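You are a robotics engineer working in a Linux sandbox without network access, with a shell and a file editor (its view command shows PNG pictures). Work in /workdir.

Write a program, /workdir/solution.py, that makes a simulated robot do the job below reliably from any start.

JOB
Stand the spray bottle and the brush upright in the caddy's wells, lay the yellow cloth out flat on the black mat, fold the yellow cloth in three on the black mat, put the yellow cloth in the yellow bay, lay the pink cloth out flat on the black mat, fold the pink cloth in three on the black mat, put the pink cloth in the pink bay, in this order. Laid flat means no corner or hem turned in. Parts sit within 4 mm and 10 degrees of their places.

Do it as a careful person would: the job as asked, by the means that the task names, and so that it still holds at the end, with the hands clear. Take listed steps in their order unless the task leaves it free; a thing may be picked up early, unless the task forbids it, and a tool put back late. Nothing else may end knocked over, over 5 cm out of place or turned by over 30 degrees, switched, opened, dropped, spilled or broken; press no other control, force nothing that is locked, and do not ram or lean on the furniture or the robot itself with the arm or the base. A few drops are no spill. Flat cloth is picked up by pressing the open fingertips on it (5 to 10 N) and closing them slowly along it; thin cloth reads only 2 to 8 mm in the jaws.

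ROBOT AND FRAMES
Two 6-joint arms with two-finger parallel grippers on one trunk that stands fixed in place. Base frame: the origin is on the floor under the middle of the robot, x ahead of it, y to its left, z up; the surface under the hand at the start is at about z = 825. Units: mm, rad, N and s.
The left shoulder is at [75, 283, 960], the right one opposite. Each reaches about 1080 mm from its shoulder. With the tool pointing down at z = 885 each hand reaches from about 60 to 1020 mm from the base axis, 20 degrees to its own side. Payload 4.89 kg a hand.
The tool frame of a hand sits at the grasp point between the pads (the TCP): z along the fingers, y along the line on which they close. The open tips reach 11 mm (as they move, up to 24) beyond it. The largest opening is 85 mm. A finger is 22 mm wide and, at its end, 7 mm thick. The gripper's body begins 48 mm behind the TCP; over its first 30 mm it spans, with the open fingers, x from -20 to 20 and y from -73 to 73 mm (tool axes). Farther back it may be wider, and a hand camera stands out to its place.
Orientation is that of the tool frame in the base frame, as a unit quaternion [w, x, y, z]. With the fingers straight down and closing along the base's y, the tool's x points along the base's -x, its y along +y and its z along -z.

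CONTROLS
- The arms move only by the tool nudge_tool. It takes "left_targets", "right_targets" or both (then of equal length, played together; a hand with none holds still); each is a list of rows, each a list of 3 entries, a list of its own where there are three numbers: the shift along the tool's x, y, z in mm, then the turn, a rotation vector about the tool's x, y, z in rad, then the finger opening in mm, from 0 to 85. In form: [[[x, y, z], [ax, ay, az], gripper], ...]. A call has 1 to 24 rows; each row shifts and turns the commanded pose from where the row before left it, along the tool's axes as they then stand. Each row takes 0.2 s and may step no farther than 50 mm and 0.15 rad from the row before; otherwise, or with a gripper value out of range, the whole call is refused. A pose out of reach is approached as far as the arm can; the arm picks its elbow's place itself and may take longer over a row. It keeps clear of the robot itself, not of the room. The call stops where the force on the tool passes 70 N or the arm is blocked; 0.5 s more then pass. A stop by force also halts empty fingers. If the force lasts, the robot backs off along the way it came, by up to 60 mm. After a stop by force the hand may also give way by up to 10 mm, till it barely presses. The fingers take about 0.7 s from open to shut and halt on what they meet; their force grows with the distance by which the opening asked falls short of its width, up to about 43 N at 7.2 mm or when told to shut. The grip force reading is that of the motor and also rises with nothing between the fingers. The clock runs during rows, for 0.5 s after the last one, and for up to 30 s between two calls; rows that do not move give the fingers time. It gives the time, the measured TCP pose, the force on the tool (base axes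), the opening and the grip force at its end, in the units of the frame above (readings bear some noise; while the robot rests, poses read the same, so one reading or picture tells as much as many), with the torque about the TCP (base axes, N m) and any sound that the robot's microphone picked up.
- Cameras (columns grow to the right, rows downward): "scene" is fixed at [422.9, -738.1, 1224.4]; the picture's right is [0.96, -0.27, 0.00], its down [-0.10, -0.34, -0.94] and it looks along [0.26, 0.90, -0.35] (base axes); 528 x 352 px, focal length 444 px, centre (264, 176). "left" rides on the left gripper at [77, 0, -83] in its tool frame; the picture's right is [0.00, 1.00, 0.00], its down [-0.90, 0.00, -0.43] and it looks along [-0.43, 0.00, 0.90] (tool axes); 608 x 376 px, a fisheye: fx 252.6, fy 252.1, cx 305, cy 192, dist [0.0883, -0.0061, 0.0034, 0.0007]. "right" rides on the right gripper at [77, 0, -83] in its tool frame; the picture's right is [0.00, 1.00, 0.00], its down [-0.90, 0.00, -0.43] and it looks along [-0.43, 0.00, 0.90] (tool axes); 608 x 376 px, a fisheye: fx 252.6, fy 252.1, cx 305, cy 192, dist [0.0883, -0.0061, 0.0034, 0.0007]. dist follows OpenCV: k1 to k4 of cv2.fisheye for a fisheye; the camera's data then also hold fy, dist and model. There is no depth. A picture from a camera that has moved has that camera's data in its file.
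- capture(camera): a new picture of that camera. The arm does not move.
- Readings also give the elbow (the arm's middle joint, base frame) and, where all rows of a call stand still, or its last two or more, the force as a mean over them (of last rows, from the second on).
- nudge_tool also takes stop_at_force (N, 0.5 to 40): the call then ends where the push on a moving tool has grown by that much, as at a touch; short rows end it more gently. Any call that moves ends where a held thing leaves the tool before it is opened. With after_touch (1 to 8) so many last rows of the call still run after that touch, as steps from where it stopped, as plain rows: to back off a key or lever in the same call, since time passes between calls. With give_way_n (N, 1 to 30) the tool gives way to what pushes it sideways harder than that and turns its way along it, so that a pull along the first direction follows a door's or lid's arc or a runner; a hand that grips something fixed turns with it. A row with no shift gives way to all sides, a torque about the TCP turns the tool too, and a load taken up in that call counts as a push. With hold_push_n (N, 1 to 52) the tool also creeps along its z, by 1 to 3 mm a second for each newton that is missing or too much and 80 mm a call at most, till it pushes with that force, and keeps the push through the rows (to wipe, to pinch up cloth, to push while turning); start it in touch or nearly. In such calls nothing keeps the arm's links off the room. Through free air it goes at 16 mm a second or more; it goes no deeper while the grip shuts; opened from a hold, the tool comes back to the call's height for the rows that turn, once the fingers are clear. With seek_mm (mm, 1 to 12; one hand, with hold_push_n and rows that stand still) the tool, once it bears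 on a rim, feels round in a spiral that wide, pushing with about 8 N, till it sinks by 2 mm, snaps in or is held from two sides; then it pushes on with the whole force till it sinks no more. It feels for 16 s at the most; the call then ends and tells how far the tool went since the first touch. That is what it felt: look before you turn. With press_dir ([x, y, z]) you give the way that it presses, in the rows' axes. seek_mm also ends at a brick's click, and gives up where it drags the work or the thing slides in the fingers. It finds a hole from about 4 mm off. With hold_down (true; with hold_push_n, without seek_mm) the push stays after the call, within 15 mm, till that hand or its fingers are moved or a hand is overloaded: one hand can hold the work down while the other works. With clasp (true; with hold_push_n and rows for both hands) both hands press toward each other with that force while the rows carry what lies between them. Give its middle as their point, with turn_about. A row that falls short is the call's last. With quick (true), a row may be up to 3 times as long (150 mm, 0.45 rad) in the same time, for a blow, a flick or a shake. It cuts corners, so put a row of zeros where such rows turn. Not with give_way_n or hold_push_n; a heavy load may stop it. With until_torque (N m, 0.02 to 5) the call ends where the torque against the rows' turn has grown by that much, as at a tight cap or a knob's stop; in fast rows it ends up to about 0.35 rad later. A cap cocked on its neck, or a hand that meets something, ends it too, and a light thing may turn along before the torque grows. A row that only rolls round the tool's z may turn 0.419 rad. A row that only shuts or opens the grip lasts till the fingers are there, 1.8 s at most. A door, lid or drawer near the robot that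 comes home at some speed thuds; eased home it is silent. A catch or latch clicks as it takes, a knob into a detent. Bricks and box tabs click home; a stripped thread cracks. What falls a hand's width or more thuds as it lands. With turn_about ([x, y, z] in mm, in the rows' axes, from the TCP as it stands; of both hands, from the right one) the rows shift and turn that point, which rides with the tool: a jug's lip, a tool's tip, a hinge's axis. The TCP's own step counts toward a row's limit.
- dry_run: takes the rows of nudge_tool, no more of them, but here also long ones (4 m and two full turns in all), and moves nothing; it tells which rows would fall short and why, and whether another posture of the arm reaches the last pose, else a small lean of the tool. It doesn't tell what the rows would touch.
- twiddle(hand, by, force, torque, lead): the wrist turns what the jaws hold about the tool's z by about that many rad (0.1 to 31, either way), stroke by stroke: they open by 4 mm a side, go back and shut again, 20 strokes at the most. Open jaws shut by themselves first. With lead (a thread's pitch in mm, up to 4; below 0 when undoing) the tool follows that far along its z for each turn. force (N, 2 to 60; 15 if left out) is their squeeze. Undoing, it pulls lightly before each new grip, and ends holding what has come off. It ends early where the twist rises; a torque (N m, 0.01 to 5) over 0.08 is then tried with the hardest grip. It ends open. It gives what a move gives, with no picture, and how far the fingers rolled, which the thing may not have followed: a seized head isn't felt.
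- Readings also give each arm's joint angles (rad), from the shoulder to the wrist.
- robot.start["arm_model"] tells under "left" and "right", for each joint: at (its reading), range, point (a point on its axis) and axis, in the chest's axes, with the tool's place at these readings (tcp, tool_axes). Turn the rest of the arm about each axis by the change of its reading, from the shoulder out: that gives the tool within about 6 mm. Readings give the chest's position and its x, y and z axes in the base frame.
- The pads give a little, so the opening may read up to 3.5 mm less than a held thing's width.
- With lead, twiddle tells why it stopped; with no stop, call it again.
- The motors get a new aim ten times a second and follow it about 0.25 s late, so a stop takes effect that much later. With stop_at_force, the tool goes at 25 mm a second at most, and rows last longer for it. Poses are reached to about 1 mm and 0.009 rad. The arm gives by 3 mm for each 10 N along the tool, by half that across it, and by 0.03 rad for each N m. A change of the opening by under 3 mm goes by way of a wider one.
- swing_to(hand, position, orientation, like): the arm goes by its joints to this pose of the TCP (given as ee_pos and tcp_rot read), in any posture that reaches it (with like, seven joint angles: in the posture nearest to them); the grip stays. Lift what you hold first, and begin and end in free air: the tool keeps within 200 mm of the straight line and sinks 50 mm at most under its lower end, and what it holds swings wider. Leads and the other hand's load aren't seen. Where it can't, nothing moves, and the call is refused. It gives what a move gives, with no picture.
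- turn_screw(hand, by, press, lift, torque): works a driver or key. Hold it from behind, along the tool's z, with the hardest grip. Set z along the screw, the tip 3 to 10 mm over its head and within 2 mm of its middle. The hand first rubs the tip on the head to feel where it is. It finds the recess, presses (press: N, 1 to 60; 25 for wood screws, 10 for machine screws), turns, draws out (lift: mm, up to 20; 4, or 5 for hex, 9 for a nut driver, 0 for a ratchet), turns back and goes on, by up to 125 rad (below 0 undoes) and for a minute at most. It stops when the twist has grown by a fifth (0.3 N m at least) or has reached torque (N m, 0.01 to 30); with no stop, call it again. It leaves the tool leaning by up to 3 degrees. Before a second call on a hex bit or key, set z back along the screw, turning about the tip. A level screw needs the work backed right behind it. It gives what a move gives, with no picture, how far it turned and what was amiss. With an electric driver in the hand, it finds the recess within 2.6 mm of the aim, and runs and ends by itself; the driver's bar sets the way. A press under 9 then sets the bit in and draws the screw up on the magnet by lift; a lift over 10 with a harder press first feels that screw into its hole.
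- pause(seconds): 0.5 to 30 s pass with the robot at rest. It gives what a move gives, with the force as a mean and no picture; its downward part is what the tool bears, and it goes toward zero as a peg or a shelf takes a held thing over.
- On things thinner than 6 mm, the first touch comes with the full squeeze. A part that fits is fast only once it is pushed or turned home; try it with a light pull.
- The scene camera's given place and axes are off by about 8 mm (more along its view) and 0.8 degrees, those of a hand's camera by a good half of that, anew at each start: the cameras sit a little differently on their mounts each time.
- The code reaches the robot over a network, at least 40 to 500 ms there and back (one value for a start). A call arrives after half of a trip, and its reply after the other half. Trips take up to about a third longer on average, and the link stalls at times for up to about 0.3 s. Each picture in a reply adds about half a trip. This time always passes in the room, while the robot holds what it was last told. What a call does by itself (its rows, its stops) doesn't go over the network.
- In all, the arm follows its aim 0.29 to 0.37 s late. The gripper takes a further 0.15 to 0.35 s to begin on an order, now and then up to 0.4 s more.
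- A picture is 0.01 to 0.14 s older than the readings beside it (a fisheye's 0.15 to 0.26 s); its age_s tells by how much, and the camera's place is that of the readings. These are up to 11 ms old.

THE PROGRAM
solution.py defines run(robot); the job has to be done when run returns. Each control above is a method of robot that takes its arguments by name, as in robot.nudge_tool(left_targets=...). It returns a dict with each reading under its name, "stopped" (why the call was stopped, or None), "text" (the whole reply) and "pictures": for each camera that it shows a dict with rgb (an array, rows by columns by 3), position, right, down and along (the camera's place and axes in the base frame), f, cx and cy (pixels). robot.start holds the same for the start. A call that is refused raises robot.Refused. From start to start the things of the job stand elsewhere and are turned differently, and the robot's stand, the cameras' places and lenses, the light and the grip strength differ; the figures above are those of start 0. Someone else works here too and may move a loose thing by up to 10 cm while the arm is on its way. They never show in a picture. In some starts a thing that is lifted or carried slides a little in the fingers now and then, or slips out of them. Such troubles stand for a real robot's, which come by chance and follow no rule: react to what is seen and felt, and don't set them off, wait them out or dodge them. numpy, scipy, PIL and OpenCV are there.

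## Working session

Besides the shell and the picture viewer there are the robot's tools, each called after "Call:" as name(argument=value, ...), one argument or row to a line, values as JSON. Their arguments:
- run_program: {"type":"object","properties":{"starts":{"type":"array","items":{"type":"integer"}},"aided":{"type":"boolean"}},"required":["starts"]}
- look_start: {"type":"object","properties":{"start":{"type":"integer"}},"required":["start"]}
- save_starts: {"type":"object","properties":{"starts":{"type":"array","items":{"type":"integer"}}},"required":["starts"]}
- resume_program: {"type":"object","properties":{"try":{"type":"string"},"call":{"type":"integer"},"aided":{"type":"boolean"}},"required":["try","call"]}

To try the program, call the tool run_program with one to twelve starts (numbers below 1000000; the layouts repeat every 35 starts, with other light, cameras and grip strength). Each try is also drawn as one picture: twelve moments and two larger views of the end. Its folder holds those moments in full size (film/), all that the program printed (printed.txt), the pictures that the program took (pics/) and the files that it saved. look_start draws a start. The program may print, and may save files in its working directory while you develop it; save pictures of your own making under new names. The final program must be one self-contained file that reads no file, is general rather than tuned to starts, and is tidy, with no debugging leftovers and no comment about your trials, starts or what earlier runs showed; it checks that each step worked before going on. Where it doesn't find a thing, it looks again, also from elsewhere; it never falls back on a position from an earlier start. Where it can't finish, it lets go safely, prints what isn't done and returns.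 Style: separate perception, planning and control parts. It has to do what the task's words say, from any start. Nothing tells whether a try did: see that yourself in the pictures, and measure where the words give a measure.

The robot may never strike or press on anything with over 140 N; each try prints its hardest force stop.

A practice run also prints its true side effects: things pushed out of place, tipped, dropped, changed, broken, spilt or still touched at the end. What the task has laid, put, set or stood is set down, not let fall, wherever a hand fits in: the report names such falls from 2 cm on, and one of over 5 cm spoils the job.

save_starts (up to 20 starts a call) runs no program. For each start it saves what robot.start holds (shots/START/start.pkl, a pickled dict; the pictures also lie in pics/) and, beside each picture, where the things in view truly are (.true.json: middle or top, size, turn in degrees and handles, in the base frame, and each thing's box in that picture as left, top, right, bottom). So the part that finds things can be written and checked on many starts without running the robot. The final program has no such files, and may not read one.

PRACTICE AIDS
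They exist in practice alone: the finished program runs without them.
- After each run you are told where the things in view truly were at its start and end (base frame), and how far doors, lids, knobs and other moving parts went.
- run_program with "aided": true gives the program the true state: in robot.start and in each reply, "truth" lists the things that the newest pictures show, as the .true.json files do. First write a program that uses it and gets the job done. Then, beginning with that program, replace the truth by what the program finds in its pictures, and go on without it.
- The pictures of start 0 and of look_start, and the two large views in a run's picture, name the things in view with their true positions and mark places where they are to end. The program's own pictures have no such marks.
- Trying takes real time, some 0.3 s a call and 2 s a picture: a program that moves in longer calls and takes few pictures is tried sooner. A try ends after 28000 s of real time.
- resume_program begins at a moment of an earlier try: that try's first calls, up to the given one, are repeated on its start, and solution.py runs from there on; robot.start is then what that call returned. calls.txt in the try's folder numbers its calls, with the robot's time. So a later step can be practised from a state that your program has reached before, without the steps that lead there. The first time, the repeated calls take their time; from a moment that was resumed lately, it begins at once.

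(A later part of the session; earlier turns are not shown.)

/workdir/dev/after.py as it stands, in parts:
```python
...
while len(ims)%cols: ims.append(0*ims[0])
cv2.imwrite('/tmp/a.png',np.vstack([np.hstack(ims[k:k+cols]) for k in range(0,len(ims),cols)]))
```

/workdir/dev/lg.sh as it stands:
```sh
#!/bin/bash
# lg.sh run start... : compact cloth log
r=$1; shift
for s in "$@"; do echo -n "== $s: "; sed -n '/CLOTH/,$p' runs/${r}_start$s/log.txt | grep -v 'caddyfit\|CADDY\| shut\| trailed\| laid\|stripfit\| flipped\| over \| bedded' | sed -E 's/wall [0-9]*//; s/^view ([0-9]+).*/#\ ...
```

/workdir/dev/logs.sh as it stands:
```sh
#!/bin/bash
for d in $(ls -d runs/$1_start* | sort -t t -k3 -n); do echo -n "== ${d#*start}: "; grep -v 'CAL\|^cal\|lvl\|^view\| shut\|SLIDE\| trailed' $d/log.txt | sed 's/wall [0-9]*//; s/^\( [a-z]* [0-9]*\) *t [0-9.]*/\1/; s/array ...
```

Call:
run_program(
  starts=[1155,1156,1157,1158,1159,1160,1161,1162,1163,1164,1165,1166],
  aided=true,
)

```text
start 1155: the program ran to its end; ended at 2639 s after 978 calls; force stops 0; side effects: none; picture: runs/020_start1155/film.png
truly, at the start (base frame, mm): screen spray bottle middle [613.0, 279.0, 882.0], turned 19.0 degrees; dusting brush middle [748.0, 352.0, 867.0], turned -40.0 degrees; yellow cloth middle [748.0, 250.0, 841.0]; black mat top [541.0, 42.0, 827.0], turned -135.0 degrees; yellow bay top [749.0, -92.0, 829.0], turned -45.0 degrees; pink cloth middle [945.0, 143.0, 843.0]; pink bay top [834.0, -177.0, 829.0], turned -45.0 degrees; cleaning caddy middle [774.0, -152.0, 841.0], turned -45.0 degrees; folded blue t-shirt middle [572.0, 528.0, 771.0], turned -44.0 degrees; orange t-shirt middle [342.0, 894.0, 742.0]; folded blue t-shirt middle [567.0, 528.0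, 750.0], turned -46.0 degrees
truly, at the end (base frame, mm): screen spray bottle middle [630.0, -213.0, 886.0], turned 20.0 degrees; dusting brush middle [715.0, -297.0, 871.0], turned -28.0 degrees; yellow cloth middle [644.0, 156.0, 838.0]; black mat top [541.0, 42.0, 827.0], turned -135.0 degrees; yellow bay top [749.0, -93.0, 829.0], turned -45.0 degrees; pink cloth middle [945.0, 143.0, 843.0]; pink bay top [834.0, -177.0, 829.0], turned -45.0 degrees; folded blue t-shirt middle [572.0, 528.0, 771.0], turned -44.0 degrees; folded blue t-shirt middle [567.0, 528.0, 750.0], turned -46.0 degrees
truly, parts that move: screw box lid turns from 0 (shut) to 185 (open) degrees: 125.6 at the start, 125.6 to 125.6 on the way, 125.6 at the end
Not done: lay out, fold and put away the yellow cloth; the yellow cloth would not lie flat.

start 1156: the program ran to its end; ended at 1125 s after 472 calls; force stops 0; side effects: none; picture: runs/020_start1156/film.png
truly, at the start (base frame, mm): screen spray bottle middle [706.0, 159.0, 882.0], turned 34.0 degrees; dusting brush middle [610.0, 263.0, 867.0], turned -74.0 degrees; yellow cloth middle [748.0, 250.0, 841.0]; black mat top [541.0, 42.0, 827.0], turned -135.0 degrees; yellow bay top [749.0, -93.0, 829.0], turned -45.0 degrees; pink cloth middle [935.0, 130.0, 841.0]; pink bay top [834.0, -177.0, 829.0], turned -45.0 degrees; cleaning caddy middle [774.0, -152.0, 841.0], turned -45.0 degrees
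truly, at the end (base frame, mm): screen spray bottle middle [630.0, -213.0, 886.0], turned 34.0 degrees; dusting brush middle [714.0, -297.0, 871.0], turned -78.0 degrees; yellow cloth middle [747.0, -94.0, 835.0]; black mat top [541.0, 42.0, 827.0], turned -135.0 degrees; yellow bay top [749.0, -93.0, 829.0], turned -45.0 degrees; pink cloth middle [935.0, 130.0, 841.0]; pink bay top [834.0, -177.0, 829.0], turned -45.0 degrees; folded blue t-shirt middle [572.0, 528.0, 771.0], turned -44.0 degrees; folded blue t-shirt middle [567.0, 528.0, 750.0], turned -46.0 degrees
truly, parts that move: screw box lid turns from 0 (shut) to 185 (open) degrees: 125.6 at the start, 125.6 to 125.6 on the way, 125.6 at the end
Both things stand in their wells and both cloths lie folded in their bays.

start 1157: the program ran to its end; ended at 1031 s after 443 calls; force stops 0; side effects: none; picture: runs/020_start1157/film.png
truly, at the start (base frame, mm): screen spray bottle middle [639.0, 230.0, 882.0], turned -74.0 degrees; dusting brush middle [819.0, 333.0, 867.0], turned -11.0 degrees; yellow cloth middle [748.0, 250.0, 841.0]; black mat top [541.0, 42.0, 827.0], turned -135.0 degrees; yellow bay top [749.0, -93.0, 829.0], turned -45.0 degrees; pink cloth middle [950.0, 84.0, 843.0]; pink bay top [834.0, -177.0, 829.0], turned -45.0 degrees; cleaning caddy middle [774.0, -152.0, 841.0], turned -45.0 degrees
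truly, at the end (base frame, mm): screen spray bottle middle [632.0, -212.0, 886.0], turned -104.0 degrees; dusting brush middle [716.0, -297.0, 871.0], turned -19.0 degrees; yellow cloth middle [752.0, -90.0, 833.0]; black mat top [541.0, 42.0, 827.0], turned -135.0 degrees; yellow bay top [750.0, -92.0, 829.0], turned -45.0 degrees; pink cloth middle [950.0, 84.0, 843.0]; pink bay top [835.0, -177.0, 829.0], turned -45.0 degrees; folded blue t-shirt middle [572.0, 528.0, 771.0], turned -44.0 degrees; folded blue t-shirt middle [567.0, 528.0, 750.0], turned -46.0 degrees
truly, parts that move: screw box lid turns from 0 (shut) to 185 (open) degrees: 125.6 at the start, 125.6 to 125.6 on the way, 125.6 at the end
Both things stand in their wells and both cloths lie folded in their bays.

start 1158: the program ran to its end; ended at 1001 s after 409 calls; force stops 0; side effects: none; picture: runs/020_start1158/film.png
truly, at the start (base frame, mm): screen spray bottle middle [646.0, 226.0, 882.0], turned 84.0 degrees; dusting brush middle [802.0, 296.0, 867.0], turned -33.0 degrees; yellow cloth middle [748.0, 250.0, 841.0]; black mat top [541.0, 42.0, 827.0], turned -135.0 degrees; yellow bay top [749.0, -93.0, 829.0], turned -45.0 degrees; pink cloth middle [914.0, 121.0, 842.0]; pink bay top [834.0, -177.0, 829.0], turned -45.0 degrees; folded blue t-shirt middle [572.0, 528.0, 771.0], turned -44.0 degrees; folded blue t-shirt middle [567.0, 528.0, 750.0], turned -46.0 degrees; cleaning caddy middle [774.0, -152.0, 841.0], turned -45.0 degrees
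truly, at the end (base frame, mm): screen spray bottle middle [629.0, -212.0, 886.0], turned 39.0 degrees; dusting brush middle [714.0, -297.0, 871.0], turned -93.0 degrees; yellow cloth middle [747.0, -91.0, 833.0]; black mat top [541.0, 42.0, 827.0], turned -135.0 degrees; yellow bay top [749.0, -93.0, 829.0], turned -45.0 degrees; pink cloth middle [914.0, 121.0, 842.0]; pink bay top [834.0, -177.0, 829.0], turned -45.0 degrees; folded blue t-shirt middle [572.0, 528.0, 771.0], turned -44.0 degrees; folded blue t-shirt middle [567.0, 528.0, 750.0], turned -46.0 degrees
truly, parts that move: screw box lid turns from 0 (shut) to 185 (open) degrees: 125.6 at the start, 125.6 to 125.6 on the way, 125.6 at the end
Both things stand in their wells and both cloths lie folded in their bays.

start 1159: the program ran to its end; ended at 2831 s after 1200 calls; force stops 0; side effects: none; picture: runs/020_start1159/film.png
truly, at the start (base frame, mm): screen spray bottle middle [579.0, 284.0, 882.0], turned -67.0 degrees; dusting brush middle [690.0, 179.0, 867.0], turned -81.0 degrees; yellow cloth middle [748.0, 250.0, 841.0]; black mat top [541.0, 42.0, 827.0], turned -135.0 degrees; yellow bay top [749.0, -92.0, 829.0], turned -45.0 degrees; pink cloth middle [897.0, 98.0, 841.0]; pink bay top [834.0, -177.0, 829.0], turned -45.0 degrees; cleaning caddy middle [774.0, -152.0, 841.0], turned -45.0 degrees
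truly, at the end (base frame, mm): screen spray bottle middle [630.0, -213.0, 886.0], turned -67.0 degrees; dusting brush middle [714.0, -298.0, 871.0], turned -169.0 degrees; yellow cloth middle [545.0, 49.0, 830.0]; black mat top [541.0, 42.0, 827.0], turned -135.0 degrees; yellow bay top [749.0, -93.0, 829.0], turned -45.0 degrees; pink cloth middle [897.0, 98.0, 841.0]; pink bay top [834.0, -178.0, 829.0], turned -45.0 degrees; folded blue t-shirt middle [572.0, 528.0, 771.0], turned -44.0 degrees; folded blue t-shirt middle [567.0, 528.0, 750.0], turned -46.0 degrees
truly, parts that move: screw box lid turns from 0 (shut) to 185 (open) degrees: 125.6 at the start, 125.6 to 125.6 on the way, 125.6 at the end
Not done: lay out, fold and put away the yellow cloth; the yellow cloth would not lie flat.

start 1160: the program ran to its end; ended at 3482 s after 1332 calls; force stops 0; side effects: none; picture: runs/020_start1160/film.png
truly, at the start (base frame, mm): screen spray bottle middle [716.0, 141.0, 882.0], turned 107.0 degrees; dusting brush middle [675.0, 360.0, 867.0], turned -29.0 degrees; yellow cloth middle [748.0, 250.0, 841.0]; black mat top [541.0, 42.0, 827.0], turned -135.0 degrees; yellow bay top [749.0, -92.0, 829.0], turned -45.0 degrees; pink cloth middle [889.0, 95.0, 842.0]; pink bay top [834.0, -177.0, 829.0], turned -45.0 degrees; folded blue t-shirt middle [572.0, 528.0, 771.0], turned -44.0 degrees; cleaning caddy middle [774.0, -152.0, 841.0], turned -45.0 degrees; folded blue t-shirt middle [567.0, 528.0, 750.0], turned -46.0 degrees
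truly, at the end (base frame, mm): screen spray bottle middle [629.0, -213.0, 886.0], turned 84.0 degrees; dusting brush middle [714.0, -297.0, 871.0], turned -29.0 degrees; yellow cloth middle [628.0, 124.0, 836.0]; black mat top [541.0, 42.0, 827.0], turned -135.0 degrees; yellow bay top [749.0, -93.0, 829.0], turned -45.0 degrees; pink cloth middle [890.0, 92.0, 842.0]; pink bay top [834.0, -177.0, 829.0], turned -45.0 degrees; folded blue t-shirt middle [572.0, 528.0, 771.0], turned -44.0 degrees; folded blue t-shirt middle [567.0, 528.0, 750.0], turned -46.0 degrees
truly, parts that move: screw box lid turns from 0 (shut) to 185 (open) degrees: 125.6 at the start, 125.6 to 125.6 on the way, 125.6 at the end
Not done: lay out, fold and put away the yellow cloth; the yellow cloth would not lie flat.

start 1161: the program ran to its end; ended at 2104 s after 916 calls; force stops 0; side effects: none; picture: runs/020_start1161/film.png
truly, at the start (base frame, mm): screen spray bottle middle [649.0, 225.0, 882.0], turned -46.0 degrees; dusting brush middle [602.0, 289.0, 867.0], turned -69.0 degrees; yellow cloth middle [748.0, 250.0, 841.0]; black mat top [541.0, 42.0, 827.0], turned -135.0 degrees; yellow bay top [749.0, -92.0, 829.0], turned -45.0 degrees; pink cloth middle [923.0, 137.0, 842.0]; pink bay top [834.0, -177.0, 829.0], turned -45.0 degrees; cleaning caddy middle [774.0, -152.0, 841.0], turned -45.0 degrees; folded blue t-shirt middle [572.0, 528.0, 771.0], turned -44.0 degrees; folded blue t-shirt middle [567.0, 528.0, 750.0], turned -46.0 degrees
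truly, at the end (base frame, mm): screen spray bottle middle [630.0, -211.0, 886.0], turned -81.0 degrees; dusting brush middle [714.0, -297.0, 871.0], turned -98.0 degrees; yellow cloth middle [749.0, -95.0, 834.0]; black mat top [541.0, 42.0, 827.0], turned -135.0 degrees; yellow bay top [749.0, -93.0, 829.0], turned -45.0 degrees; pink cloth middle [923.0, 137.0, 842.0]; pink bay top [834.0, -177.0, 829.0], turned -45.0 degrees; folded blue t-shirt middle [572.0, 528.0, 771.0], turned -44.0 degrees; folded blue t-shirt middle [567.0, 528.0, 750.0], turned -46.0 degrees
truly, parts that move: screw box lid turns from 0 (shut) to 185 (open) degrees: 125.6 at the start, 125.6 to 125.6 on the way, 125.6 at the end
Both things stand in their wells and both cloths lie folded in their bays.

start 1162: the program ran to its end; ended at 810 s after 338 calls; force stops 0; side effects: none; picture: runs/020_start1162/film.png
truly, at the start (base frame, mm): screen spray bottle middle [775.0, 413.0, 882.0], turned -171.0 degrees; dusting brush middle [800.0, 310.0, 867.0], turned -35.0 degrees; yellow cloth middle [748.0, 250.0, 841.0]; black mat top [541.0, 42.0, 827.0], turned -135.0 degrees; yellow bay top [749.0, -92.0, 829.0], turned -45.0 degrees; pink cloth middle [907.0, 97.0, 846.0]; pink bay top [834.0, -177.0, 829.0], turned -45.0 degrees; cleaning caddy middle [774.0, -152.0, 841.0], turned -45.0 degrees; folded blue t-shirt middle [572.0, 528.0, 771.0], turned -44.0 degrees; folded blue t-shirt middle [567.0, 528.0, 750.0], turned -46.0 degrees
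truly, at the end (base frame, mm): screen spray bottle middle [630.0, -213.0, 886.0], turned -170.0 degrees; dusting brush middle [715.0, -298.0, 871.0], turned 141.0 degrees; yellow cloth middle [746.0, -95.0, 833.0]; black mat top [541.0, 42.0, 827.0], turned -135.0 degrees; yellow bay top [749.0, -93.0, 829.0], turned -45.0 degrees; pink cloth middle [907.0, 97.0, 846.0]; pink bay top [834.0, -178.0, 829.0], turned -45.0 degrees; folded blue t-shirt middle [572.0, 528.0, 771.0], turned -44.0 degrees; folded blue t-shirt middle [567.0, 528.0, 750.0], turned -46.0 degrees
Both things stand in their wells and both cloths lie folded in their bays.

start 1163: the program ran to its end; ended at 1068 s after 450 calls; force stops 0; side effects: none; picture: runs/020_start1163/film.png
truly, at the start (base frame, mm): screen spray bottle middle [658.0, 239.0, 882.0], turned -46.0 degrees; dusting brush middle [815.0, 319.0, 867.0], turned -63.0 degrees; yellow cloth middle [748.0, 250.0, 841.0]; black mat top [541.0, 42.0, 827.0], turned -135.0 degrees; yellow bay top [749.0, -93.0, 829.0], turned -45.0 degrees; pink cloth middle [952.0, 128.0, 843.0]; pink bay top [834.0, -177.0, 829.0], turned -45.0 degrees; folded blue t-shirt middle [572.0, 528.0, 771.0], turned -44.0 degrees; cleaning caddy middle [774.0, -152.0, 841.0], turned -45.0 degrees; folded blue t-shirt middle [567.0, 528.0, 750.0], turned -46.0 degrees
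truly, at the end (base frame, mm): screen spray bottle middle [628.0, -213.0, 886.0], turned -143.0 degrees; dusting brush middle [713.0, -297.0, 871.0], turned -103.0 degrees; yellow cloth middle [747.0, -90.0, 833.0]; black mat top [541.0, 42.0, 827.0], turned -135.0 degrees; yellow bay top [748.0, -93.0, 829.0], turned -45.0 degrees; pink cloth middle [952.0, 128.0, 843.0]; pink bay top [833.0, -178.0, 829.0], turned -45.0 degrees; folded blue t-shirt middle [572.0, 528.0, 771.0], turned -44.0 degrees; folded blue t-shirt middle [567.0, 528.0, 750.0], turned -46.0 degrees
truly, parts that move: screw box lid turns from 0 (shut) to 185 (open) degrees: 125.6 at the start, 125.6 to 125.6 on the way, 125.6 at the end
Both things stand in their wells and both cloths lie folded in their bays.

start 1164: the program ran to its end; ended at 965 s after 407 calls; force stops 0; side effects: none; picture: runs/020_start1164/film.png
truly, at the start (base frame, mm): screen spray bottle middle [709.0, 161.0, 882.0], turned 96.0 degrees; dusting brush middle [638.0, 284.0, 867.0], turned -43.0 degrees; yellow cloth middle [748.0, 250.0, 841.0]; black mat top [541.0, 42.0, 827.0], turned -135.0 degrees; yellow bay top [749.0, -92.0, 829.0], turned -45.0 degrees; pink cloth middle [907.0, 78.0, 843.0]; pink bay top [834.0, -177.0, 829.0], turned -45.0 degrees; cleaning caddy middle [774.0, -152.0, 841.0], turned -45.0 degrees
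truly, at the end (base frame, mm): screen spray bottle middle [629.0, -213.0, 886.0], turned 156.0 degrees; dusting brush middle [714.0, -297.0, 871.0], turned 49.0 degrees; yellow cloth middle [750.0, -92.0, 834.0]; black mat top [541.0, 42.0, 827.0], turned -135.0 degrees; yellow bay top [749.0, -93.0, 829.0], turned -45.0 degrees; pink cloth middle [907.0, 78.0, 843.0]; pink bay top [834.0, -177.0, 829.0], turned -45.0 degrees; folded blue t-shirt middle [572.0, 528.0, 771.0], turned -44.0 degrees; folded blue t-shirt middle [567.0, 528.0, 750.0], turned -46.0 degrees
truly, parts that move: screw box lid turns from 0 (shut) to 185 (open) degrees: 125.6 at the start, 125.6 to 125.6 on the way, 125.6 at the end
Both things stand in their wells and both cloths lie folded in their bays.

start 1165: the program ran to its end; ended at 4210 s after 1704 calls; force stops 0; side effects: none; picture: runs/020_start1165/film.png
truly, at the start (base frame, mm): screen spray bottle middle [623.0, 281.0, 882.0], turned 24.0 degrees; dusting brush middle [829.0, 317.0, 867.0], turned -17.0 degrees; yellow cloth middle [748.0, 250.0, 841.0]; black mat top [541.0, 42.0, 827.0], turned -135.0 degrees; yellow bay top [749.0, -93.0, 829.0], turned -45.0 degrees; pink cloth middle [931.0, 79.0, 844.0]; pink bay top [834.0, -177.0, 829.0], turned -45.0 degrees; folded blue t-shirt middle [572.0, 528.0, 771.0], turned -44.0 degrees; cleaning caddy middle [774.0, -152.0, 841.0], turned -45.0 degrees; folded blue t-shirt middle [567.0, 528.0, 750.0], turned -46.0 degrees
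truly, at the end (base frame, mm): screen spray bottle middle [627.0, -212.0, 886.0], turned -96.0 degrees; dusting brush middle [712.0, -298.0, 871.0], turned -57.0 degrees; yellow cloth middle [620.0, 140.0, 838.0]; black mat top [541.0, 42.0, 827.0], turned -135.0 degrees; yellow bay top [747.0, -93.0, 829.0], turned -45.0 degrees; pink cloth middle [931.0, 79.0, 844.0]; pink bay top [832.0, -178.0, 829.0], turned -45.0 degrees; folded blue t-shirt middle [572.0, 528.0, 771.0], turned -44.0 degrees; folded blue t-shirt middle [567.0, 528.0, 750.0], turned -46.0 degrees
truly, parts that move: screw box lid turns from 0 (shut) to 185 (open) degrees: 125.6 at the start, 125.6 to 125.6 on the way, 125.6 at the end
Not done: lay out, fold and put away the yellow cloth; the yellow cloth would not lie flat.

start 1166: the program ran to its end; ended at 4277 s after 1450 calls; force stops 0; side effects: none; picture: runs/020_start1166/film.png
truly, at the start (base frame, mm): screen spray bottle middle [637.0, 267.0, 882.0], turned 76.0 degrees; dusting brush middle [776.0, 317.0, 867.0], turned -39.0 degrees; yellow cloth middle [784.0, 215.0, 841.0]; black mat top [576.0, 6.0, 827.0], turned -135.0 degrees; yellow bay top [784.0, -128.0, 829.0], turned -45.0 degrees; pink cloth middle [978.0, 82.0, 842.0]; pink bay top [869.0, -213.0, 829.0], turned -45.0 degrees; cleaning caddy middle [810.0, -187.0, 841.0], turned -45.0 degrees; folded blue t-shirt middle [607.0, 493.0, 771.0], turned -44.0 degrees; folded blue t-shirt middle [602.0, 493.0, 750.0], turned -46.0 degrees
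truly, at the end (base frame, mm): screen spray bottle middle [506.0, 95.0, 844.0], turned 28.0 degrees; dusting brush middle [749.0, -334.0, 871.0], turned -83.0 degrees; yellow cloth middle [697.0, 68.0, 840.0]; black mat top [576.0, 6.0, 827.0], turned -135.0 degrees; yellow bay top [784.0, -130.0, 829.0], turned -45.0 degrees; pink cloth middle [978.0, 82.0, 842.0]; pink bay top [869.0, -215.0, 829.0], turned -45.0 degrees; folded blue t-shirt middle [607.0, 493.0, 771.0], turned -44.0 degrees; folded blue t-shirt middle [602.0, 493.0, 750.0], turned -46.0 degrees
truly, parts that move: screw box lid turns from 0 (shut) to 185 (open) degrees: 125.6 at the start, 125.6 to 125.6 on the way, 125.6 at the end
Not done: stand the spray bottle in its well; the spray bottle could not be stood in its well.
Not done: lay out, fold and put away the yellow cloth; the yellow cloth would not lie flat.
```

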